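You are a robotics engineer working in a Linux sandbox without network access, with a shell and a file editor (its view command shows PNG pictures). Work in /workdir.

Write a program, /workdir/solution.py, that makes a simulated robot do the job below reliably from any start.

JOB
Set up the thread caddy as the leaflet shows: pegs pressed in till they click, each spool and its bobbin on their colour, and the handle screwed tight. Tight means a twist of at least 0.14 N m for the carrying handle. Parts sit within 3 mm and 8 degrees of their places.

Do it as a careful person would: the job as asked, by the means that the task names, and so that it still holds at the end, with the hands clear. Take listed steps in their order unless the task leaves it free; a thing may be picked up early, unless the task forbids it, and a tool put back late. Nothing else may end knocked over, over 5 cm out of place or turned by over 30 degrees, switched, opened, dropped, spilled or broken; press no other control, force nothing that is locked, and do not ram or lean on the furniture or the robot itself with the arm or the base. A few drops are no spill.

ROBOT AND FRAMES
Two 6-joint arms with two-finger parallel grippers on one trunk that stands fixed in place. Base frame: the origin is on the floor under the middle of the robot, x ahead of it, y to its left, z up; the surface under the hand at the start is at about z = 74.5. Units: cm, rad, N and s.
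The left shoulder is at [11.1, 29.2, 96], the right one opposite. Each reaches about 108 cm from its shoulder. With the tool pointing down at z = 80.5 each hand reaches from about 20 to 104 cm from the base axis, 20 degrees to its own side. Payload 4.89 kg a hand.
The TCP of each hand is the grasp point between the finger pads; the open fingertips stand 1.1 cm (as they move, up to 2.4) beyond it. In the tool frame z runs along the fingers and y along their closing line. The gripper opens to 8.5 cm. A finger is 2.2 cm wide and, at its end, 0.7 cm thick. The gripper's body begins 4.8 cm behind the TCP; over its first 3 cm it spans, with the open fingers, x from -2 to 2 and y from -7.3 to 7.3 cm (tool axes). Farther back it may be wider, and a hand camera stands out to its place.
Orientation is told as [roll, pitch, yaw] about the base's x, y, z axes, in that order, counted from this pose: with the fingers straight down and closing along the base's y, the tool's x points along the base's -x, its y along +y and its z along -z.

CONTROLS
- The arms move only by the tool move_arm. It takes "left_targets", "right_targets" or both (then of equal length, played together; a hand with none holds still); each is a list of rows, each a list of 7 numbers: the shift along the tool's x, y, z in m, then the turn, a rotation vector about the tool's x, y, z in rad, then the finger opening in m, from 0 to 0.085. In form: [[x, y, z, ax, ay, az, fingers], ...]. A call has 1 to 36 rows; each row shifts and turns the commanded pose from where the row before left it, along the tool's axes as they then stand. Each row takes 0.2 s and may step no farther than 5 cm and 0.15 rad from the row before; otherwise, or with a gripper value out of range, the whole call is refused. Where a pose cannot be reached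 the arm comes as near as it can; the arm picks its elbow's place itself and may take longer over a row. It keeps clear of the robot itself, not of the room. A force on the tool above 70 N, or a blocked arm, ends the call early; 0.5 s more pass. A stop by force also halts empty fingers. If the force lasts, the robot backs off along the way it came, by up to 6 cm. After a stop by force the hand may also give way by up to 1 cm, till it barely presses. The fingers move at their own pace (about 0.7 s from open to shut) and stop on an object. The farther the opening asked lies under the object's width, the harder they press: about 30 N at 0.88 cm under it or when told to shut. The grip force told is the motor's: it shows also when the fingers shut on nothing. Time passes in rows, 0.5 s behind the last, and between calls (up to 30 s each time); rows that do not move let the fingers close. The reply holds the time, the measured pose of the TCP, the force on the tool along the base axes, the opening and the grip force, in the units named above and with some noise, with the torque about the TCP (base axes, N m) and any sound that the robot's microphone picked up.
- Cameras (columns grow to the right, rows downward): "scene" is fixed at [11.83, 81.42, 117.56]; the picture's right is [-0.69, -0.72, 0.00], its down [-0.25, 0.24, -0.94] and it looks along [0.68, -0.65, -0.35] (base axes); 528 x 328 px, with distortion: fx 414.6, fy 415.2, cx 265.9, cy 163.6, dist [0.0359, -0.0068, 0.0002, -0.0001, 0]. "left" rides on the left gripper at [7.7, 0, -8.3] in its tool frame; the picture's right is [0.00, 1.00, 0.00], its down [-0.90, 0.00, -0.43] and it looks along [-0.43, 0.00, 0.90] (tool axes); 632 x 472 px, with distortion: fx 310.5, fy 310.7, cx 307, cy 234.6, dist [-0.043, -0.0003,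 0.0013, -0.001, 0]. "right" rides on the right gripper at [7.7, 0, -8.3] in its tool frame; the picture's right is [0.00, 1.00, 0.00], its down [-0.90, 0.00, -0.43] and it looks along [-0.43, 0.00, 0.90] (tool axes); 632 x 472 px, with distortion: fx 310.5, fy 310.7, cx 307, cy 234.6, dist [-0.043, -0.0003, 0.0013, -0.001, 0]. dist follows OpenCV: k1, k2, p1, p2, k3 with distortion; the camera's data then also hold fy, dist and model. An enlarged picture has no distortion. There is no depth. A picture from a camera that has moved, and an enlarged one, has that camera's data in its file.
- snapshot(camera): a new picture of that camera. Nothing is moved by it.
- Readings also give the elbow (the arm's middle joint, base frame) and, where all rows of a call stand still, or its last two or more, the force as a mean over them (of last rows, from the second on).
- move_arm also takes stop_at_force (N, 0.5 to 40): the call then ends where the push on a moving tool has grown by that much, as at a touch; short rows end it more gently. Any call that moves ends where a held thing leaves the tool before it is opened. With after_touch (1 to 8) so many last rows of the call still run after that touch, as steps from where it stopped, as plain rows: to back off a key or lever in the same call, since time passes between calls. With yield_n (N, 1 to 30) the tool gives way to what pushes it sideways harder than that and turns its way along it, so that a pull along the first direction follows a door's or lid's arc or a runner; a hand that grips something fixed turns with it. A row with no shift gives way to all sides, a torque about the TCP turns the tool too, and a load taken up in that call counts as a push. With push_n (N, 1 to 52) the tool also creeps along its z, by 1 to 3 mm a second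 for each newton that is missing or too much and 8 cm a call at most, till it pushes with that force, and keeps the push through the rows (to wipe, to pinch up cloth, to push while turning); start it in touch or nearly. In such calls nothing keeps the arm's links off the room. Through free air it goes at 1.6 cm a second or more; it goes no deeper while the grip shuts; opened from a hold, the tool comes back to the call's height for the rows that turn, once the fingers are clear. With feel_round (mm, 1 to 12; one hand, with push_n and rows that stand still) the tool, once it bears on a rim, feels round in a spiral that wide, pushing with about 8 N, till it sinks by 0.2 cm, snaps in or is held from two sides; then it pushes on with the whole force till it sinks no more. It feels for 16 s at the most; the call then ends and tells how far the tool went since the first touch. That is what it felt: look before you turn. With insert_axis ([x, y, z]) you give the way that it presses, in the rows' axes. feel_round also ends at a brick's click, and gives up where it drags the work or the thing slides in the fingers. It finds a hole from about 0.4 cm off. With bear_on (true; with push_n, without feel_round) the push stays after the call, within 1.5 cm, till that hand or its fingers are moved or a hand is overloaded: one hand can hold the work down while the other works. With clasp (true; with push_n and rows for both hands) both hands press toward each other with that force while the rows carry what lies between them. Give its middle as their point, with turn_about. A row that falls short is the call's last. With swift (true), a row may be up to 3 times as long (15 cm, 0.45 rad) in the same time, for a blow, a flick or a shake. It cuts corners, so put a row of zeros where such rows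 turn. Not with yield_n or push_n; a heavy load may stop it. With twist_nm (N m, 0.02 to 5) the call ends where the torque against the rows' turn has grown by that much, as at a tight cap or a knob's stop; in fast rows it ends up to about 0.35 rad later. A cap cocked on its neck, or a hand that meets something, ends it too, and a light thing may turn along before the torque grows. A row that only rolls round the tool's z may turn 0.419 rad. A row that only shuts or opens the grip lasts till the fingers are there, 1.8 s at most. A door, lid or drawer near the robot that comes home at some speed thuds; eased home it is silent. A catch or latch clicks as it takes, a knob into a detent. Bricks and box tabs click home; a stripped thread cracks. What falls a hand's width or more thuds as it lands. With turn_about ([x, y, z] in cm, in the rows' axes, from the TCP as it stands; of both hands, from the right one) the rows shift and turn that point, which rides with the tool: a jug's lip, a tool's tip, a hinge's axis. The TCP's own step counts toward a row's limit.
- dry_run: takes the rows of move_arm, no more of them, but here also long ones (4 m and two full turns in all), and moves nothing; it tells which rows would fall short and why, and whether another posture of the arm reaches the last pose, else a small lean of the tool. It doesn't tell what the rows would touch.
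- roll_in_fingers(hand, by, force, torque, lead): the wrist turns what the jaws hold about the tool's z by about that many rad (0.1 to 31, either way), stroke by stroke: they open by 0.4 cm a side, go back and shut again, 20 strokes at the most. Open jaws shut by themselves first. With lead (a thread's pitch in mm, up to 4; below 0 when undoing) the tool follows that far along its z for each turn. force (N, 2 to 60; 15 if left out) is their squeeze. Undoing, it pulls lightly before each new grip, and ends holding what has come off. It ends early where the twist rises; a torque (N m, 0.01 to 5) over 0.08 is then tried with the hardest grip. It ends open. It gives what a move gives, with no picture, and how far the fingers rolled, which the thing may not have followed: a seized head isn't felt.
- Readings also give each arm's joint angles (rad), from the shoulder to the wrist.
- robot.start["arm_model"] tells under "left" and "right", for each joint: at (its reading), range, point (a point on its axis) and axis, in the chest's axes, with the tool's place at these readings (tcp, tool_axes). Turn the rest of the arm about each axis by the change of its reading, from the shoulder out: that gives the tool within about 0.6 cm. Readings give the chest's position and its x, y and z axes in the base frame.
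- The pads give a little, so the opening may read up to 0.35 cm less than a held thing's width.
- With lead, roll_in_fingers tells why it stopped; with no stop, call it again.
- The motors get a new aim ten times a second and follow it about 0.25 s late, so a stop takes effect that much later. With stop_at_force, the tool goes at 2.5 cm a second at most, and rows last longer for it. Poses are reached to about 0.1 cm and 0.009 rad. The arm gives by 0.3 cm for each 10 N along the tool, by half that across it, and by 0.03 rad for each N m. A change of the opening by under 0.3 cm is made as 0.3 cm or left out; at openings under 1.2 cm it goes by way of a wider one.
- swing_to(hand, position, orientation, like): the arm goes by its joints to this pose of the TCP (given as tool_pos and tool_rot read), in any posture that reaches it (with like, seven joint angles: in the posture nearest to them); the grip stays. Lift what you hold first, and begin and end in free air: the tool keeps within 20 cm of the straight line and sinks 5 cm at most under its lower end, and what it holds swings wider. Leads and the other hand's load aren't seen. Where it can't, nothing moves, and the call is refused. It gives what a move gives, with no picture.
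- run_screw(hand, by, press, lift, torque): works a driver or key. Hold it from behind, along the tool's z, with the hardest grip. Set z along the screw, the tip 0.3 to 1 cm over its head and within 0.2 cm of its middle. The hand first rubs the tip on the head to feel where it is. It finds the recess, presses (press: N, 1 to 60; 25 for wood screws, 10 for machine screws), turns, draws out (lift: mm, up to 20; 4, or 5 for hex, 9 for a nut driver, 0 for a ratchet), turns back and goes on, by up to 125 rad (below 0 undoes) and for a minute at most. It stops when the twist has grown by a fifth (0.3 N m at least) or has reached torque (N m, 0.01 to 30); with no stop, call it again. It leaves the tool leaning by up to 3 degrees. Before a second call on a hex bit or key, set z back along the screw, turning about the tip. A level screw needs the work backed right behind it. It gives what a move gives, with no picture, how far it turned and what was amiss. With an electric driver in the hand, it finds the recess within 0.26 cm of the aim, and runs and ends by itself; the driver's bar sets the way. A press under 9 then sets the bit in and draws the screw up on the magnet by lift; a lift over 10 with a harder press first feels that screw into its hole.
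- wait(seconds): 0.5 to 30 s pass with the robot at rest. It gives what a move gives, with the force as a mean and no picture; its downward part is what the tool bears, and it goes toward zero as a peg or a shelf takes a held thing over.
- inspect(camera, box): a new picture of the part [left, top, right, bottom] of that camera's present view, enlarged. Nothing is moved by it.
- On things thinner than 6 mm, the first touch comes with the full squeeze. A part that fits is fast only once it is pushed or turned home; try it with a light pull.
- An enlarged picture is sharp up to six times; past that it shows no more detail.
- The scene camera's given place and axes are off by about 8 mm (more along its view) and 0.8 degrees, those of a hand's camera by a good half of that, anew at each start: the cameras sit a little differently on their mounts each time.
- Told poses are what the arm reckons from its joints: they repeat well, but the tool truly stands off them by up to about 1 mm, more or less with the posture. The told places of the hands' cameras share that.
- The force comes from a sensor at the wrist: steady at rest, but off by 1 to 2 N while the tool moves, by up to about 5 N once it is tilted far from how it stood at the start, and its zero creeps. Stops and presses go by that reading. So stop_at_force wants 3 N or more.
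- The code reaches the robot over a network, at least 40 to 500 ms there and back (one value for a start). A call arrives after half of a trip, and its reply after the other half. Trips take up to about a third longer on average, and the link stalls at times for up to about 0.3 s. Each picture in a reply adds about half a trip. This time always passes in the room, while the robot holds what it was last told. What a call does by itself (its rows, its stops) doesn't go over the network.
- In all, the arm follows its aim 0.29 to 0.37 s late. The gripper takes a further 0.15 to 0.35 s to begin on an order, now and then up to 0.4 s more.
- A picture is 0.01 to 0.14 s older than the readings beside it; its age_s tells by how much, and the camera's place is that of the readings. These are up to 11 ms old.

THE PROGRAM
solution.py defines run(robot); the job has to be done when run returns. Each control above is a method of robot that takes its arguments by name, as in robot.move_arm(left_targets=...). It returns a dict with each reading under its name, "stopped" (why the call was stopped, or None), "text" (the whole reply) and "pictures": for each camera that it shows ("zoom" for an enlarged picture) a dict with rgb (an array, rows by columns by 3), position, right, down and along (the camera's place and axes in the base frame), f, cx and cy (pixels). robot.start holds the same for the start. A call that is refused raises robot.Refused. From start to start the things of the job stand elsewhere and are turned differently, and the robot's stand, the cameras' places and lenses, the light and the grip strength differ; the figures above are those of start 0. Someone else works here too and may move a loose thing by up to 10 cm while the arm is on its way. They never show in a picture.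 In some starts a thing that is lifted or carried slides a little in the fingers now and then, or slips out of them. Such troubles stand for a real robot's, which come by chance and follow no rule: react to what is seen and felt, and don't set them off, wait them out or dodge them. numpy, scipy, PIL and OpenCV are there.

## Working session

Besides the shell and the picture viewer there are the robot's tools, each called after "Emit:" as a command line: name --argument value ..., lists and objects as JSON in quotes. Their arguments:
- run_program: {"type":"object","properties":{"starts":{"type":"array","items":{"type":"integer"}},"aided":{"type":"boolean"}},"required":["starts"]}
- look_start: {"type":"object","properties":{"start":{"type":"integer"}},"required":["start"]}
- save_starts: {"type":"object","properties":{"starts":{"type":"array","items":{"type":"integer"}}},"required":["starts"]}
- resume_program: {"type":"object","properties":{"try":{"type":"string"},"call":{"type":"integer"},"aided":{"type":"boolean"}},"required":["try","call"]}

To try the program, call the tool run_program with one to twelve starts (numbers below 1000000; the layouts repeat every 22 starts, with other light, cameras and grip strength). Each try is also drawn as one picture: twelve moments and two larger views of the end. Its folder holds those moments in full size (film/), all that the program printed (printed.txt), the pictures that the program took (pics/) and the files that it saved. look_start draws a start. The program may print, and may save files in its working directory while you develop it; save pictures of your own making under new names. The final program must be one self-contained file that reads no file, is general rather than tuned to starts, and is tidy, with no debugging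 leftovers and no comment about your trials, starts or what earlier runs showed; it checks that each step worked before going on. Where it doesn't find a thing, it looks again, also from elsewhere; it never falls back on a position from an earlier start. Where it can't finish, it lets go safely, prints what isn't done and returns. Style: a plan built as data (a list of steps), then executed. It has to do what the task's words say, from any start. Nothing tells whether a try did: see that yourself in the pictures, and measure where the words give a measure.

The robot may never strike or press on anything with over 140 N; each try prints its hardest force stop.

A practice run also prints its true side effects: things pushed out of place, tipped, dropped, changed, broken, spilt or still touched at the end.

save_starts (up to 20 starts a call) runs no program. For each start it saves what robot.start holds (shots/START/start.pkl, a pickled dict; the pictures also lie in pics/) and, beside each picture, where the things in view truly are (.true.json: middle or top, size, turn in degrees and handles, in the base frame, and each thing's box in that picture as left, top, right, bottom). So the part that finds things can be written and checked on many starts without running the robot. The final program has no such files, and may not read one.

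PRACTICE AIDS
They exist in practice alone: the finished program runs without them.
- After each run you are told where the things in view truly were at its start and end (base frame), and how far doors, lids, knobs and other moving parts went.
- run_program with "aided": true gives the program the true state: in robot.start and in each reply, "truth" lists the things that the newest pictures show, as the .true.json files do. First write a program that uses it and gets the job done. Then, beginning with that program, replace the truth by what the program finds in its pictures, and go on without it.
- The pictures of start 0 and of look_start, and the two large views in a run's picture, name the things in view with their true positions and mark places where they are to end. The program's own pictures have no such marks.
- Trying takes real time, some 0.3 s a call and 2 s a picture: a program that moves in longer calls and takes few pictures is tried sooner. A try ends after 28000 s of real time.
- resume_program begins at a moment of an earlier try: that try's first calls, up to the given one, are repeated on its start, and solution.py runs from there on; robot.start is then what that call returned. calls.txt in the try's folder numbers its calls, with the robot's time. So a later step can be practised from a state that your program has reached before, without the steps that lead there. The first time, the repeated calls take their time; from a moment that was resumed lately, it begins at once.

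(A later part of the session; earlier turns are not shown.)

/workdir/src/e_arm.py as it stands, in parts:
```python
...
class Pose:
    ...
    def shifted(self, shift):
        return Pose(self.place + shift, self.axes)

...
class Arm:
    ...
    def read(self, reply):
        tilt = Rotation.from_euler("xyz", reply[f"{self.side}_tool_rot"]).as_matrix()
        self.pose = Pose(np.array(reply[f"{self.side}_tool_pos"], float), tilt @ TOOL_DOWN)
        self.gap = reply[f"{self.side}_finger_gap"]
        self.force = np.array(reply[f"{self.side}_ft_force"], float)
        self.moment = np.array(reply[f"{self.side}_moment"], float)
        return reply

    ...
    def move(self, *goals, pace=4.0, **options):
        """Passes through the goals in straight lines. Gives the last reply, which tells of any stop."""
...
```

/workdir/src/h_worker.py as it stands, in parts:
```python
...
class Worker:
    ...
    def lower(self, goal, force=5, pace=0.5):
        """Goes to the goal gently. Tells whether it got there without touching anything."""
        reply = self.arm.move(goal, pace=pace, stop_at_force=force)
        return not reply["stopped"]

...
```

```bash
cd /workdir && cat src/g_planning.py src/z_plan.py x_log.py build.py
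```

```text
# ---------------------------------------------------------------- planning a part's way

# A plan's cost grows with the tool's tilt, with a poor grip and with too little room (in cells of the relief).
ROOM_COSTS = {8: 0, 6: 0.1, 4: 0.4, 3: 0.9, 2: 2, 1: 5, 0: np.inf}
PICK_MARGINS, PUT_MARGINS = ((2.7, 0), (1.5, 0), (0.9, 0)), ((1.4, 0), (0.7, 0.4))
STEEPEST, SEAT_WEIGHT, DETOUR, COSTLIEST = 1.1, 3, 2.0, 11
RISE = 7.5


@dataclass(eq=False)
class Hold:
    """The tool's pose in the frame of the part that it holds."""

    place: np.ndarray
    axes: np.ndarray
    lean: float
    width: float
    cost: float

    def on(self, body):
        return Pose(body.to_base(self.place), body.axes @ self.axes)


@dataclass
class Reach:
    """A part as a hand meets it, with the opening that the fingers have beside it."""

    cost: float
    body: Body = None
    opening: float = 0.0


@dataclass
class Transfer:
    arm: Arm
    hold: Hold
    pick: Reach
    put: Reach
    cost: float
    to_seat: bool = False


@functools.lru_cache(maxsize=None)
def holds(kind):
    """All the ways to hold a part with the closing line across its axis."""
    found = []
    for (height, width, reach, cost), lean, offset in itertools.product(
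            kind.grips, np.pi / 20 * np.arange(-20, 20), (0, -0.5, 0.5)):
        axes = tool_axes(0, lean)
        place = height * Z + axes @ [offset, 0, reach - fingertip(width)]
        points = (kind.shape.surface(0.25)[0] - place) @ axes
        if not hand_shape(width + 0.5).contains(points - 0.5 * Z).any():
            found.append(Hold(place, axes, lean, width, cost + abs(offset)))
    return found


def tilt_of(direction):
    return angle_between(direction, Z)


def tilt_cost(tilt):
    return 1.5 * tilt + 2 * tilt ** 2 if tilt < STEEPEST else np.inf


def turned_over(body):
    return body.moved(np.zeros(3), turn(np.pi * body.axes[:, 1]), body.to_base([0, 0, body.shape.height / 2]))


def head_up(body):
    return turned_over(body) if body.axis[2] < 0 else body


def squared(body, yaw):
    """The same round part with its y axis level; if it stands upright, at this yaw."""
    heading = np.arctan2(body.axis[1], body.axis[0]) if abs(body.axis[2]) < 0.999 else yaw
    frame = turn(heading * Z) @ turn(tilt_of(body.axis) * Y)
    return replace(body, axes=swing(frame[:, 2], body.axis) @ frame)


def spun(body, count=24):
    return [replace(body, axes=body.axes @ turn(2 * np.pi * k / count * Z)) for k in range(count)]


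def swivelled(body):
    """A part that is to be put down, at each yaw that it may have."""
    if body.axis[2] > 0.99:
        return spun(body)
    return [turned.moved(np.zeros(3), turn(np.pi * k / 6 * Z)) for turned in spun(body, 2) for k in range(12)]


def best_reach(arm, hold, bodies, around, limit, with_part=None, weight=1):
    """The cheapest way for this hold to meet one of the bodies, coming straight down, or None.

    The relief around is all but the part itself; a part that is to be picked up is in the second relief too.
    """
    options = []
    for body in bodies:
        pose = hold.on(body)
        cost = weight * tilt_cost(tilt_of(-pose.axes[:, 2]))
        if cost < limit and arm.reaches(pose) and arm.reaches(pose.shifted(RISE * Z), 1.0):
            spare, roll = arm.posture(pose)[:2]
            options.append((cost + 0.05 * roll ** 2 + 0.1 * max(5 - spare, 0), body, pose))
    best = Reach(limit)
    for cost, body, pose in sorted(options, key=lambda option: option[0]):
        if cost >= best.cost:
            break
        shut = ROOM_COSTS[around.room(arm.bulk(pose, hold.width))]
        for margin, penalty in PICK_MARGINS if with_part else PUT_MARGINS:
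            if cost + shut + penalty < best.cost:
                opened = ROOM_COSTS[(with_part or around).room(arm.bulk(pose, hold.width + margin))]
                if cost + max(shut, opened) + penalty < best.cost:
                    best = Reach(cost + max(shut, opened) + penalty, body, hold.width + margin)
    return best if best.body else None


class Picks:
    """The ways in which the arms can take a part that lies there, worked out as they are asked for."""

    def __init__(self, kind, body, around):
        self.kind, self.around, self.with_part = kind, around, around.plus([body])
        ends = [body, turned_over(body)] if kind.reversible else [body]
        self.ends = [spun(squared(end, around.frame.yaw)) for end in ends]
        self._reaches = {}

    def reach(self, arm, hold, end):
        key = arm, hold, end
        if key not in self._reaches:
            self._reaches[key] = best_reach(arm, hold, self.ends[end], self.around, COSTLIEST, self.with_part)
        return self._reaches[key]

    def transfer(self, arms, target, limit, step=None):
        """The cheapest way to bring the part to the target, which with a step is that step's seat; or None."""
        weight = SEAT_WEIGHT if step else 1
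        options = []
        for hold, (end, bodies) in itertools.product(holds(self.kind), enumerate(self.ends)):
            if step and step.finish == "screw" and (hold.lean or abs(hold.place[0]) > 0.1 or hold.width < 3):
                continue
            taking, giving = (tilt_cost(abs(abs(hold.lean) - tilt_of(body.axis))) for body in (bodies[0], target))
            options.append((hold.cost + taking + weight * giving, weight * giving, hold, end))
        around, targets, best = self.around.cleared(target), swivelled(target), None
        for least, giving, hold, end in sorted(options, key=lambda option: option[0]):
            for arm in arms:
                pick = least < limit and self.reach(arm, hold, end)
                if pick and hold.cost + pick.cost + giving < limit:
                    put = best_reach(arm, hold, targets, around, limit - hold.cost - pick.cost, weight=weight)
                    if put:
                        best = Transfer(arm, hold, pick, put, hold.cost + pick.cost + put.cost, bool(step))
                        limit = best.cost - 0.05
        return best


def free_spots(relief, near, count):
    """Places on the mat with much room round them, not far from the given points."""
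    free = (np.abs(relief.heights - MAT_Z) < 0.05).astype(np.uint8)
    room = cv2.distanceTransform(free, cv2.DIST_L2, 5)[::7, ::7].ravel() * relief.CELL
    places = relief.grid(MAT_Z)[::7, ::7].reshape(-1, 3)
    scores = np.minimum(room, 8) - 0.06 * sum(np.linalg.norm((places - point)[:, :2], axis=1) for point in near)
    spots = []
    for index in np.argsort(-scores):
        if room[index] > 3.5 and all(np.linalg.norm(places[index] - spot) > 7 for spot in spots):
            spots.append(places[index])
            if len(spots) == count:
                break
    return spots


def laid_down(kind, spot, relief):
    """A part lying on its side at a spot."""
    ways = [Body(kind.shape, np.zeros(3), turn(tilt * Y)) for tilt in np.pi / 2 + 0.01 * np.arange(-10, 11)]
    body = min(ways, key=lambda way: way.middle[2] - way.points()[:, 2].min())
    return relief.rested(body.moved(spot - body.middle))


def plan_transfer(scene, step, arms, all_arms):
    """The next move of a step's part: to its seat, or else to a spot from where that is easier. None if there is none."""
    kind, body, seat = step.kind, scene.loose[step], scene.seated(step, step.proud)
    around = scene.relief(but=step)
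    picks = Picks(kind, body, around)
    best = picks.transfer(arms, seat, COSTLIEST, step)
    limit = best.cost if best else 2 * COSTLIEST
    spots = free_spots(around, [seat.place, body.middle], 6) if limit > DETOUR + 0.5 else []
    for spot in spots if kind.name != "peg" else []:
        standing = Body(kind.shape, spot, scene.caddy.axes, step.thread)
        first = picks.transfer(arms, standing, min(limit - DETOUR, COSTLIEST))
        second = first and Picks(kind, standing, around).transfer(all_arms, seat, limit - DETOUR - first.cost, step)
        if second:
            best, limit = first, first.cost + DETOUR + second.cost - 0.5
    for spot in spots if limit > COSTLIEST and body.axis[2] < 0.9 else []:
        first = picks.transfer(arms, laid_down(kind, spot, around), COSTLIEST)
        if first and first.cost + DETOUR + 7 < limit:
            return first
    return best


def viewpoints(arm, body, others, relief):
    """Two poses from which the camera sees a body well, from different sides."""
    heading = arm.posture(Pose(body.middle, TOOL_DOWN))[3]
    points, options = thinned(body.points(0.5), 40), []
    for swivel, slant in itertools.product(0.45 * np.arange(-5, 6), (0.3, 0.55, 0.8)):
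        for distance in (20, 25, 31):
            pose = arm.aimed_at(body.middle, heading + swivel, slant, distance)
            if arm.reaches(pose, 2) and relief.depth(arm.bulk(pose, arm.opening), 1.2) < -1.5:
                view = arm.camera_at(pose)
                cost = 3 * hidden(points, view.eye, others).mean() + 0.06 * swivel ** 2 + abs(slant - 0.55) + 0.04 * distance
                options.append((cost, view.eye - body.middle, pose))
                break
    if len(options) < 2:
        raise Trouble("no place to look from")
    pair = min(itertools.combinations(options, 2),
               key=lambda two: two[0][0] + two[1][0] + 3 * max(0.7 - angle_between(two[0][1], two[1][1]), 0))
    return sorted((option[2] for option in pair), key=lambda pose: np.linalg.norm(pose.axes - arm.pose.axes))


# ---------------------------------------------------------------- the leaflet's steps

PLAN = (
    [Step(KINDS["peg"], colour, hole - KINDS["peg"].entry * Z, "press", 0.49) for colour, hole in HOLES.items()]
    + [Step(KINDS["spool"], colour, hole) for colour, hole in HOLES.items()]
    + [Step(KINDS["bobbin"], colour, hole + SPOOL.height * Z) for colour, hole in HOLES.items()]
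    + [Step(KINDS["pincushion"], "", BIG_RING), Step(KINDS["thimble"], "", POST),
       Step(KINDS["tape measure"], "", SMALL_RING), Step(KINDS["handle"], "", STUD, "screw", 0.5)]
)


def run(robot):
    worker = Worker(robot, PLAN)
    worker.prepare()
    for step in PLAN:
        worker.do(step)
    worker.park()
# dev-only instrumentation
import pickle, time, traceback, sys
np.set_printoptions(precision=2, suppress=True, linewidth=170)
_L = dict(n=0, truth={}, w=None, step=None, t0=time.time(), views=[], fits=[], clock=0)
_log = open('log.txt', 'w')
def L(*a): print(f"{_L['clock']:.0f}s", *a, file=_log, flush=True)
def _dump(v): 
    d = {k: x for k, x in v.__dict__.items() if k not in ('_maps', 'blockers')}; d['rgb'] = cv2.imencode('.png', v.rgb)[1]; return d
class _R:
    def __init__(s, r): s.r = r; s.start = r.start; s.Refused = r.Refused
    def __getattr__(s, name):
        f = getattr(s.r, name)
        def g(**k):
            rep = f(**k); _L['n'] += 1; _L['clock'] = rep.get('clock', _L['clock'])
            for t in rep.get('truth') or []: _L['truth'][t['name']] = t
            if name not in ('inspect', 'snapshot'):
                extra = [l for l in rep['text'].splitlines() if not l.startswith(('left', 'right', 'chest', 'clock', 'stopped'))]
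                opts = {a: b for a, b in k.items() if 'targets' not in a}
                if opts or rep['stopped'] or extra:
                    sd = _L['w'].arm.side
                    L('   call', _L['n'], name[:4], opts, 'z', rep[sd + '_tool_pos'][2], 'F', np.array(rep[sd + '_ft_force']).round(1), 'Mz', rep[sd + '_moment'][2], 'gap', rep[sd + '_finger_gap'], (rep['stopped'] or '')[:70], ' / '.join(extra)[:200])
            return rep
        return g
def _err(step, body):
    c = [t for n, t in _L['truth'].items() if step.kind.name.split()[0] in n and step.thread in n]
    if not c: return ''
    m = body.to_base([0, 0, body.shape.height / 2]); t = min(c, key=lambda t: np.linalg.norm(m - t['centre']))
    return f"err{m - t['centre']} tilt {np.degrees(tilt_of(head_up(body).axis)):.1f}/{t.get('tilt')}"
def _wrap(cls, name, before=None, after=None):
    f = getattr(cls, name)
    def g(s, *a, **k):
        b = before(s, *a, **k) if before else None
        try: r = f(s, *a, **k)
        except Trouble as e:
            if not hasattr(e, 'told'): e.told = 1; L('TROUBLE in', name, e); print(f"{_L['clock']:.0f}s TROUBLE", _L['step'] and _L['step'].name, name, e)
            raise
        if after: after(s, r, b, *a, **k)
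        return r
    setattr(cls, name, g)
def _pic(s, v, b, *a, **k):
    v.tag = _L['n']; v.hand = (s.pose.place, s.pose.axes, s.gap); _L['views'].append(v)
_wrap(Arm, 'picture', None, _pic)
def _shot(name, view, bodies):
    im = view.rgb.copy()
    for b in bodies:
        P, _ = seen_edges(b, view, [o for o in bodies if o is not b], .15)
        for u in view.project(P): cv2.circle(im, (int(round(u[0] * 8)), int(round(u[1] * 8))), 6, (0, 255, 255), -1, cv2.LINE_AA, 3)
    cv2.imwrite(f"{view.tag:04d}_{name}.jpg", im[..., ::-1])
def _b(b): return None if b is None else ([k for k, x in globals().items() if x is b.shape][0], b.place, b.axes, b.colour)
def _case(name, views, body, others, **more):
    pickle.dump(dict(views=[_dump(v) for v in views], body=_b(body), others=[_b(o) for o in others], truth=dict(_L['truth']), **more), open(f"{views[-1].tag:04d}_{name}.pkl", 'wb'))
def _do(s, step, *a): _L['step'] = step; L('==', step.name, f"real {time.time() - _L['t0']:.0f}")
_wrap(Worker, 'do', _do)
_wrap(Worker, 'calibrate', None, lambda s, r, b, arm: L('mount', arm.side, arm.mount.round(3), s.scene.caddy.place))
def _surv(s, r, b, *a):
    L('survey', ' | '.join(f"{st.kind.name[:3]}{st.colour[:1]} {_err(st, s.scene.loose[st]) if st in s.scene.loose else 'MISSING'}" for st in s.steps if st not in s.scene.done))
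    vs = _L['views'][b:]; _case('survey', vs, s.scene.caddy, [x for x in s.scene.bodies()[1:]], heights=s.scene.ground.heights.astype(np.float16), limits=s.scene.ground.limits, frame=_b(s.scene.ground.frame), loose={PLAN.index(k): _b(x) for k, x in s.scene.loose.items()}, done=[PLAN.index(k) for k in s.scene.done], start={k: x for k, x in s.robot.start.items()})
_wrap(Worker, 'survey', lambda s, *a: len(_L['views']), _surv)
def _look(s, r, b, step, *a):
    body = s.scene.loose[step]; L(' look', s.arm.side[0], 'moved', body.middle - b.middle, _err(step, body), f"e {evidence(body, r, s.scene.bodies(but=step)):.2f}")
    for v in r: _shot('look', v, [body])
_wrap(Worker, 'look', lambda s, step, *a: s.scene.loose[step], _look)
def _fetch(s, t, b, step, *a):
    p = t.hold.on(t.pick.body); q = t.hold.on(t.put.body)
    L(' fetched', f"{t.arm.side[0]}{'' if t.to_seat else '>up' if t.put.body.axis[2] > .9 else '>lie'}[{t.cost:.1f} h{t.hold.cost:.1f} p{t.pick.cost:.1f}/{tilt_of(-p.axes[:, 2]):.1f} q{t.put.cost:.1f}/{tilt_of(-q.axes[:, 2]):.1f}] lean {t.hold.lean:.2f} gap {s.arm.gap}")
_wrap(Worker, 'fetch', None, _fetch)
def _load0(s, view, others, *a): _case('load', [view], s.arm.held(), others, args=a); return s.arm.held()
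def _load(s, r, b, view, others, *a):
    h = s.arm.held(); L(' load', 'shift(tool)', (h.middle - b.middle) @ s.arm.pose.axes, 'turn', (np.cross(b.axis, h.axis) @ s.arm.pose.axes).round(3).tolist(), f"sup {fit(h, [view], others, [1e-4] * 6, (.05,))[1]:.2f}", _err(_L['step'], h))
    _shot('load', view, [h])
_wrap(Worker, 'refit_load', _load0, _load)
def _cad(s, r, b, view, others):
    c = s.scene.caddy; L(' caddy', c.to_base(_L['step'].seat) - b.to_base(_L['step'].seat), f"sup {fit(c, [view], others, [1e-4] * 6, (.05,), step=.25)[1]:.2f}"); _shot('load', view, [c, s.arm.held()] if s.arm.load else [c])
_wrap(Worker, 'refit_caddy', lambda s, *a: s.scene.caddy, _cad)
_wrap(Worker, 'seat', None, lambda s, r, b, step, t: L(' seated, off', s.arm.held().place - s.scene.seated(step).place))
def _conf(s, r, b, step):
    v = _L['views'][-1]; L(' done', _err(step, s.scene.seated(step)), f"e {evidence(s.scene.seated(step), [v], s.scene.bodies(but=step)):.2f}"); _shot('done', v, [s.scene.seated(step)])
_wrap(Worker, 'confirm', None, _conf)
for _n in ('travel', 'go', 'press', 'screw', 'set_down'): _wrap(Worker, _n)
_wrap(Worker, '__init__', lambda s, *a: _L.__setitem__('w', s))
_run = run
def run(robot):
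    try: _run(_R(robot))
    except Exception:
        print(traceback.format_exc()[-400:] if not isinstance(sys.exc_info()[1], Trouble) else ''); L(traceback.format_exc())
    w = _L['w']; print('done', len(w.scene.done) if w.scene else None, f"clock {_L['clock']:.0f} real {time.time() - _L['t0']:.0f} cpu {time.process_time():.0f} calls {_L['n']}")
import sys,glob
s=''.join(open(f).read() for f in sorted(glob.glob('/workdir/src/*.py')))
for x in sys.argv[1:]: s+='\n\n'+open(x).read()
open('/workdir/solution.py','w').write(s); compile(s,'solution.py','exec'); print(len(s.splitlines()),'lines')
```

```bash
cd /workdir && cat src/h_worker.py
```

```text
# ---------------------------------------------------------------- doing the work

class Worker:
    """Carries out the steps with whichever arm suits, while the other one waits at its park."""

    def __init__(self, robot, steps):
        self.robot, self.steps = robot, steps
        self.arms = [Arm(robot, side) for side in ("left", "right")]
        self.arm, self.scene = self.arms[0], None

    # Getting about

    def use(self, arm):
        if arm is not self.arm:
            self.park()
            self.arm = arm

    def park(self):
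        self.travel(self.arm.park)

    def go(self, *goals, **options):
        """A move that has to end at its goal."""
        reply = self.arm.move(*goals, **options)
        if reply["stopped"] or np.linalg.norm(self.arm.pose.place - goals[-1].place) > 0.8:
            raise Trouble(f"a move fell short ({reply['stopped']})")

    def travel(self, goal, carried=None):
        """Goes up, over and down to the goal, no higher than it takes to keep hand and load clear."""
        arm, start = self.arm, self.arm.pose
        relief = self.scene.relief(but=carried) if self.scene and self.scene.ground else None
        gap = arm.gap if arm.load else max(arm.gap, arm.opening)

        def clear(pose):
            points = [arm.bulk(pose, gap)] + ([arm.held(pose).points(0.5)] if arm.load else [])
            return relief.depth(np.concatenate(points), 1.2) < -1.0 if relief else pose.place[2] > 99

        for level in np.arange(min(start.place[2], goal.place[2]), 116, 2.0):
            ends = [pose.shifted(max(level - pose.place[2], 0) * Z) for pose in (start, goal)]
            way = [arm.drawn_in(pose) for pose in ends[:1] + arm.between(*ends, 3.8, 0.13)]
            if all(clear(pose) for pose in way[::-1]):
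                return self.go(*way, goal)
        raise Trouble("no clear way for the arm")

    def lower(self, goal, force=5, pace=0.5):
        """Goes to the goal gently. Tells whether it got there without touching anything."""
        reply = self.arm.move(goal, pace=pace, stop_at_force=force)
        return not reply["stopped"]

    def rise(self, height=RISE):
        self.go(self.arm.drawn_in(self.arm.pose.shifted(height * Z)), pace=2)

    # Seeing

    def find_caddy(self):
        """A first, rough place of the caddy, from the start's pictures or from above the table."""
        seen = None
        for arm in self.arms:
            picture = self.robot.start["pictures"][arm.side]
            seen = seen or spot_caddy(View(picture, blockers=[arm.hand()], white=guess_white(picture["rgb"])))
        for self.arm in self.arms:
            self.park()
        for (x, y), arm in zip(((62, 0), (62, 15), (62, -15), (52, 0), (70, -8), (70, 8), (52, -25), (52, 25)),
                               itertools.cycle(self.arms[::-1])):
            if seen:
                break
            self.use(arm)
            self.travel(Pose(np.array([x, y, 108.0]), TOOL_DOWN))
            view = arm.picture()
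            view.white = guess_white(view.rgb)
            seen = spot_caddy(view)
        if not seen:
            raise Trouble("the caddy is not to be seen")
        self.scene = Scene(self.steps, seen)

    def calibrate(self, arm):
        """Learns how an arm's camera sits and what its white is, from views of the caddy."""
        self.use(arm)
        for distance in (15, 17, 20):
            caddy = self.scene.caddy
            target = caddy.to_base([-4, 3 * arm.sign, 3])
            heading = arm.posture(Pose(target, TOOL_DOWN))[3]
            for lean in np.arange(0.05, 0.9, 0.05):
                axes = tool_axes(heading, lean)
                middle = Pose(target - distance * axes[:, 2], axes)
                if arm.reaches(middle, 3):
                    break
            poses = [Pose(middle.place, axes @ turn(roll * Z)) for roll in (1.3, 0, -1.3)]
            poses.append(Pose(middle.place + caddy.axes @ [-5, 9 * arm.sign, 5], tool_axes(caddy.yaw, lean)))
            self.travel(Pose(np.r_[(middle.place - 6 * caddy.axes[:, 0])[:2], 101], poses[0].axes))
            arm.mount, views = np.zeros(6), []
            for pose in poses:
                self.go(pose)
                views.append(arm.picture())
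            arm.white = np.median([guess_white(view.rgb) for view in views], 0)
            for view in views:
                view.white = arm.white
            sightings = [(view, seen) for view, seen in zip(views, map(spot_caddy, views)) if seen]
            if len(sightings) >= 3:
                arm.mount, self.scene.caddy, error = solve_mount(sightings)
                if error < 0.08:
                    return
        raise Trouble(f"the {arm.side} camera can't be set by the caddy")

    def scan(self, swivel=0.0):
        """Pictures of the whole table, each place from two sides, by both arms in turn."""
        frame, views = self.scene.ground.frame if self.scene.ground else self.scene.caddy, []
        for arm in sorted(self.arms, key=lambda arm: arm is not self.arm):
            self.use(arm)
            arm.opening = WIDE_OPEN
            for x, y, aside in ((0, 14, 36), (-18, 14, 36), (-18, 40, 14), (0, 40, 14)):
                target = frame.to_base([x, y * arm.sign, 0])
                poses = [arm.aimed_at(target, frame.yaw + swivel * arm.sign, slant, 40, 0.21) for slant in np.arange(0.45, 1, 0.05)]
                pose = next((pose for pose in poses if arm.reaches(pose)), None)
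                if pose:
                    self.travel(pose)
                    views += [arm.picture(target, 40), arm.picture(frame.to_base([x, aside * arm.sign, 0]), 40)]
        return views

    def survey(self, needed):
        """Looks over the table, from other sides too while a needed part doesn't show."""
        scene, views = self.scene, []
        for swivel in (0.0, -0.9, 0.7):
            views += self.scan(swivel)
            scene.ground = scene.ground or map_ground(scene.caddy, views)
            scene.rack = find_rack(scene.caddy, views, scene.ground)
            missing = [step for step in scene.read(views) if step in needed]
            if not missing:
                break

    def look(self, step, first=True):
        """Fixes a part's place from two near views, and checks its neighbours in them."""
        scene, arm = self.scene, self.arm
        body, others, views = scene.loose[step], scene.bodies(but=step), []
        for pose, width in zip(viewpoints(arm, body, others, scene.relief()), (28, 16)):
            self.travel(pose)
            views.append(arm.picture(body.middle, width))
        body, sureness = find_near(body, views, others, scene.footing())
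        if sureness < SURE:
            anew = find_part(step.kind, step.thread, views, scene.fixtures(), scene.parts(but=step), scene.footing())
            body, sureness = max((body, sureness), anew, key=lambda found: found[1])
        if sureness < SEEN:
            raise Lost(f"the {step.name} is not where it was")
        moved, scene.loose[step] = np.linalg.norm(body.middle - scene.loose[step].middle), body
        if moved > 2 and first:
            return self.look(step, False)
        for other, seen in scene.loose.items():
            around = scene.bodies(but=other)
            seeing = [view for view in views if view.shows(thinned(seen.points(0.5), 40), around).mean() > 0.8]
            if other is not step and seeing and find_near(seen, seeing, around, scene.footing())[1] < 0.35:
                raise Lost(f"the {other.name} is not where it was")
        return views

    def refit_caddy(self, view, others):
        caddy, support = fit(self.scene.caddy, [view], others, (0.15, 0.15, 0.001, 1e-4, 1e-4, 0.002), narrowing(0.3), step=0.25)
        if support < 0.35:
            raise Lost("the caddy is not where it was")
        self.scene.caddy = caddy

    def refit_load(self, view, others, height_known=False):
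        """Checks in a picture how the hand holds its load, which may have slid."""
        arm = self.arm
        held, frame = arm.held(), arm.pose.axes
        steady = fit(held, [view], others, (0.1, 0.1, 0.005, 0.01, 0.02, 0.001), narrowing(0.2), frame)
        depth = 0.005 if height_known else 0.5
        shifts = disc(1.6, 0.08, frame[:, 0], Z) if not height_known else np.outer(np.arange(-1, 1, 0.05), frame[:, 0])
        slid = fit(slide(held, [view], others, shifts, 0.06)[0], [view], others, (0.3, 0.1, depth, 0.03, 0.2, 0.001), narrowing(0.4), frame)
        body, support = slid if slid[1] > steady[1] + 0.08 else steady
        if support < 0.35:
            raise Lost("the part is not in the fingers as it should be")
        arm.take(body)

    # Handling

    def fetch(self, step):
        """Plans a part's next move on fresh pictures, and picks it up for that."""
        scene = self.scene
        transfer = plan_transfer(scene, step, sorted(self.arms, key=lambda arm: arm is not self.arm), self.arms)
        for arm in sorted(self.arms, key=lambda arm: arm is not (transfer.arm if transfer else self.arm)):
            self.use(arm)
            views = self.look(step)
            transfer = plan_transfer(scene, step, [arm], self.arms)
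            if transfer:
                break
        else:
            raise Trouble(f"no way to take the {step.name}")
        body, hold = transfer.pick.body, transfer.hold
        arm.opening = transfer.pick.opening
        self.travel(hold.on(body).shifted(RISE * Z))
        view, others = arm.picture(body.middle, 14), scene.bodies(but=step)
        if find_near(body, [view], others, scene.footing(), 0.1)[1] < 0.4:
            raise Lost(f"the {step.name} has been moved")
        if not self.lower(hold.on(body)) and arm.pose.place[2] > hold.on(body).place[2] + 0.15:
            self.rise()
            raise Lost(f"the fingers met something on their way to the {step.name}")
        arm.set_fingers(hold.width - 0.9)
        if not -0.45 < arm.gap - hold.width < 0.35:
            arm.set_fingers(transfer.pick.opening)
            self.rise()
            raise Lost(f"the fingers did not get the {step.name}")
        arm.take(body.moved(-((body.middle - arm.pose.place) @ arm.pose.axes[:, 1]) * arm.pose.axes[:, 1]))
        self.rise()
        return transfer

    def let_go(self, step, opening):
        self.scene.loose[step], self.arm.load = self.arm.held(), None
        self.arm.set_fingers(opening)
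        self.rise()

    def set_down(self, step, transfer):
        """Puts the load on a free spot."""
        arm, target = self.arm, transfer.put.body
        self.travel(transfer.hold.on(target).shifted(2.5 * Z), step)
        self.refit_load(arm.picture(arm.held().middle, 16), self.scene.bodies(but=step))
        goal = arm.pose_to_put(target)
        self.go(goal.shifted(Z), pace=1)
        self.lower(goal.shifted(-0.6 * Z), 3.5, 0.15)
        self.let_go(step, transfer.put.opening)

    def seat(self, step, transfer):
        """Lines the load up with its seat in pictures and lowers it home; after a miss it looks and tries again."""
        arm, scene = self.arm, self.scene
        entry = step.kind.entry - step.proud
        self.travel(transfer.hold.on(transfer.put.body).shifted((entry + 1.5) * Z), step)
        for attempt, (forward, aside) in enumerate(((0, 0), (0, 0), (0.1, 0), (-0.1, 0), (0, 0.1), (0, -0.1))):
            others = scene.parts(but=step)
            view = arm.picture(arm.held().to_base([0, 0, step.kind.shape.height / 4]), 17)
            self.refit_load(view, others + scene.fixtures(), attempt > 0)
            self.refit_caddy(view, others + [arm.held()])
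            target = scene.seated(step, step.proud).moved(turn(arm.pose.yaw * Z) @ [forward, aside, 0])
            goal = arm.pose_to_put(target)
            self.go(goal.shifted((entry + 0.5) * Z), pace=0.6)
            free = arm.force
            self.lower(goal.shifted(-0.5 * Z), 4, 0.25)
            if arm.pose.place[2] - goal.place[2] < entry - min(0.5, 0.6 * entry):
                for _ in range(3):
                    if arm.pose.place[2] - goal.place[2] > 0.2:
                        give = 0.02 * (arm.force - free) * [1, 1, 0]
                        self.lower(Pose(np.r_[(arm.pose.place + give)[:2], goal.place[2] - 0.4], goal.axes), 8, 0.3)
                return
            arm.take(arm.held().moved((target.place[2] + entry - arm.held().place[2]) * Z))
            self.rise(1.0)
        raise Trouble(f"the {step.name} does not go onto its seat")

    def press(self, step):
        """Presses a peg home with the shut fingertips."""
        arm, scene = self.arm, self.scene
        peg = head_up(scene.loose[step])
        top, around = scene.seated(step).to_base([0, 0, PEG.height]), scene.relief(but=step)
        pushes = [Hold(-fingertip(0) * tool_axes(0, lean)[:, 2], tool_axes(0, lean), lean, 0, 0) for lean in 0.08 * np.arange(7)]
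        for arm, hold in itertools.product(sorted(self.arms, key=lambda arm: arm is not self.arm), pushes):
            reach = best_reach(arm, hold, spun(Body(PEG, top, scene.caddy.axes)), around, COSTLIEST)
            if reach:
                break
        else:
            raise Trouble(f"the {step.name} is out of reach")
        self.use(arm)
        goal = hold.on(reach.body)
        arm.opening = 0
        self.travel(goal.shifted((peg.place[2] - scene.seated(step).place[2] + 2) * Z))
        arm.set_fingers(0)
        self.lower(goal.shifted(-0.3 * Z), 5, 0.25)
        clicked = False
        for force in (20, 32, 45):
            if not clicked:
                clicked = "snap" in arm.play([np.zeros(6)] * 6, push_n=force)["text"]
        proud = arm.pose.place[2] - goal.place[2]
        self.rise(3)
        if not clicked and proud > 0.15:
            raise Trouble(f"the {step.name} does not click in")

    def screw(self, step):
        """Turns the handle that the fingers hold down its stud until it is tight."""
        arm = self.arm
        for _ in range(8):
            reply = arm.read(self.robot.roll_in_fingers(hand=arm.side, by=6.3, force=15, torque=0.18, lead=1.0))
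            if reply["stopped"]:
                return

    def confirm(self, step):
        """Checks by eye that a part has stayed on its seat, and notes the step as done."""
        scene, others = self.scene, self.scene.bodies(but=step)
        seated = scene.seated(step)
        view = self.arm.picture(seated.middle, 16)
        body, _ = fit(seated, [view], others, (0.1, 0.1, 0.1, 0.02, 0.02, 0.001), narrowing(0.2))
        if evidence(body, [view], others) < SEEN:
            self.look(step)
            body = scene.loose[step]
        height = scene.on_seat(step, body)
        if height is None or height > 0.25:
            raise Trouble(f"the {step.name} does not sit right")
        del scene.loose[step]
        scene.done.append(step)

    def do(self, step):
        for _ in range(4):
            transfer = self.fetch(step)
            if transfer.to_seat:
                break
            self.set_down(step, transfer)
        self.seat(step, transfer)
        if step.finish == "screw":
            self.screw(step)
        self.let_go(step, transfer.put.opening)
        if step.finish == "press":
            self.press(step)
        self.confirm(step)

    def prepare(self):
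        self.find_caddy()
        for arm in self.arms[::-1]:
            self.calibrate(arm)
        self.survey(self.steps)
```

View /workdir/start0/pics/000_scene.png

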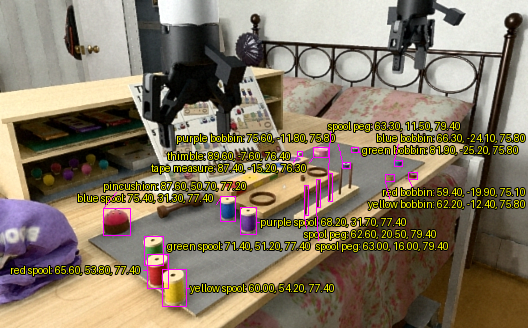

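```bash
cd /workdir && python - <<'E'
s=open('src/h_worker.py').read()
s=s.replace('''        reply = self.arm.move(*goals, **options)
        if reply["stopped"] or''','''        reply = self.arm.move(*goals, **options)
        if not reply["stopped"] and np.linalg.norm(self.arm.pose.place - goals[-1].place) > 0.3:
            reply = self.arm.move(goals[-1], **options)
        if reply["stopped"] or''')
s=s.replace('self.lower(goal.shifted(-0.5 * Z), 4, 0.25)','self.lower(goal.shifted(-0.5 * Z), 7, 0.12)')
open('src/h_worker.py','w').write(s)
E
python build.py x_log.py; ls runs | tail; tail -40 runs/016_start*/log.txt | cut -c1-260 | head -70
```

```text
1750 lines
016_start24
016_start25
017_start22
017_start26
017_start27
017_start28
017_start29
017_start30
017_start31
017_start32tail: option used in invalid context -- 4
```

Emit:
run_program --starts '[0,2,26,27]' --aided true

```text
start 0: the program ran to its end; ended at 754 s after 294 calls; force stops 0; side effects: none; picture: runs/018_start0/film.png
truly, at the start (base frame, cm): red spool middle [65.6, 53.8, 77.4], turned -105.0 degrees; red bobbin middle [59.4, -19.9, 75.1], turned -117.0 degrees; yellow spool middle [60.0, 54.2, 77.4], turned 124.0 degrees; yellow bobbin middle [62.2, -12.4, 75.8], turned 118.0 degrees; green spool middle [71.4, 51.2, 77.4], turned 126.0 degrees; green bobbin middle [81.9, -25.2, 75.8], turned -22.0 degrees; blue spool middle [75.4, 31.3, 77.4], turned -14.0 degrees; blue bobbin middle [66.3, -24.1, 75.8], turned -115.0 degrees; purple spool middle [68.2, 31.7, 77.4], turned 20.0 degrees; purple bobbin middle [75.6, -11.8, 75.8], turned 33.0 degrees; pincushion middle [87.6, 50.7, 77.2], turned 143.0 degrees; thimble middle [89.6, -7.6, 76.4], turned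 -127.0 degrees; tape measure middle [87.4, -15.2, 76.3], turned 137.0 degrees; spool peg middle [62.6, 20.5, 79.4], turned -85.0 degrees; spool peg middle [63.0, 16.0, 79.4], turned -85.0 degrees; spool peg middle [63.3, 11.5, 79.4], turned -85.0 degrees
truly, at the end (base frame, cm): red spool middle [81.7, 24.7, 81.2], turned -153.0 degrees; red bobbin middle [81.7, 24.6, 84.0], turned -125.0 degrees; yellow spool middle [82.2, 18.9, 81.2], turned 71.0 degrees; yellow bobbin middle [82.1, 18.9, 84.0], turned 103.0 degrees; green spool middle [82.6, 13.2, 81.2], turned 81.0 degrees; green bobbin middle [88.2, -22.8, 75.8], turned -21.0 degrees; blue spool middle [83.0, 7.3, 81.2], turned -63.0 degrees; blue bobbin middle [66.3, -24.1, 75.8], turned -115.0 degrees; purple spool middle [83.5, 1.5, 81.2], turned -17.0 degrees; purple bobbin middle [75.6, -11.8, 75.8], turned 33.0 degrees; pincushion middle [87.6, 50.7, 77.2], turned 143.0 degrees; thimble middle [89.6, -7.6, 76.4], turned -127.0 degrees; tape measure middle [87.4, -15.2, 76.3], turned 137.0 degrees; spool peg middle [81.7, 24.7, 81.5], turned -40.0 degrees; spool peg middle [82.1, 18.9, 81.6], turned -40.0 degrees; spool peg middle [82.6, 13.1, 81.5], turned -40.0 degrees
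754s TROUBLE green bobbin fetch the fingers did not get the green bobbin

done 12 clock 754 real 1854 cpu 217 calls 294

start 2: the simulator could not run this start; take another

start 26: the program ran to its end; ended at 1000 s after 439 calls; force stops 0; side effects: none; picture: runs/018_start26/film.png
truly, at the start (base frame, cm): red spool middle [46.7, 29.8, 77.4], turned -174.0 degrees; red bobbin middle [56.5, 0.4, 75.8], turned 26.0 degrees; yellow spool middle [50.0, 40.4, 77.4], turned -89.0 degrees; yellow bobbin middle [53.6, -17.0, 75.6], turned -24.0 degrees; green spool middle [46.4, 23.0, 77.4], turned -147.0 degrees; green bobbin middle [60.7, -26.2, 75.8], turned -12.0 degrees; blue spool middle [58.8, 36.7, 77.4], turned -9.0 degrees; blue bobbin middle [65.0, -18.9, 75.8], turned -2.0 degrees; purple spool middle [53.7, 54.0, 77.4], turned -156.0 degrees; purple bobbin middle [76.1, 20.7, 75.8], turned -156.0 degrees; pincushion middle [67.2, 55.8, 77.2], turned 42.0 degrees; thimble middle [68.0, -1.5, 76.4], turned -56.0 degrees; tape measure middle [77.9, -8.7, 76.3], turned 70.0 degrees; spool peg middle [49.8, 24.3, 79.4], turned -77.0 degrees; spool peg middle [50.8, 19.9, 79.4], turned -77.0 degrees; spool peg middle [51.8, 15.5, 79.4], turned -77.0 degrees
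truly, at the end (base frame, cm): red spool middle [68.0, 31.2, 81.2], turned -130.0 degrees; red bobbin middle [68.0, 31.1, 84.0], turned 103.0 degrees; yellow spool middle [69.3, 25.5, 81.2], turned -136.0 degrees; yellow bobbin middle [69.4, 25.5, 84.0], turned -26.0 degrees; green spool middle [70.6, 19.8, 81.2], turned 170.0 degrees; green bobbin middle [70.6, 19.8, 84.0], turned 66.0 degrees; blue spool middle [72.0, 14.2, 81.2], turned -54.0 degrees; blue bobbin middle [71.9, 14.2, 84.0], turned 49.0 degrees; purple spool middle [73.2, 8.6, 81.2], turned 159.0 degrees; purple bobbin middle [73.2, 8.5, 84.0], turned 175.0 degrees; pincushion middle [60.0, 28.2, 79.2], turned -63.0 degrees; thimble middle [63.5, 13.4, 78.4], turned -57.0 degrees; tape measure middle [64.9, 7.3, 78.3], turned 101.0 degrees; spool peg middle [68.0, 31.1, 81.5], turned -122.0 degrees; spool peg middle [69.3, 25.5, 81.5], turned -32.0 degrees; spool peg middle [70.6, 19.8, 81.5], turned -32.0 degrees
view = arm.picture(arm.held().to_base([0, 0, step.kind.shape.height / 4]), 17)
                       ~~~~~~~~^^
  File "solution.py", line 989, in held
    return replace(self.load, place=pose.place + pose.axes @ self.load.place, axes=pose.axes @ self.load.axes)
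                                                             ^^^^^^^^^^^^^^^
AttributeError: 'NoneType' object has no attribute 'place'

done 18 clock 1000 real 2181 cpu 216 calls 439

start 27: the simulator could not run this start; take another
```

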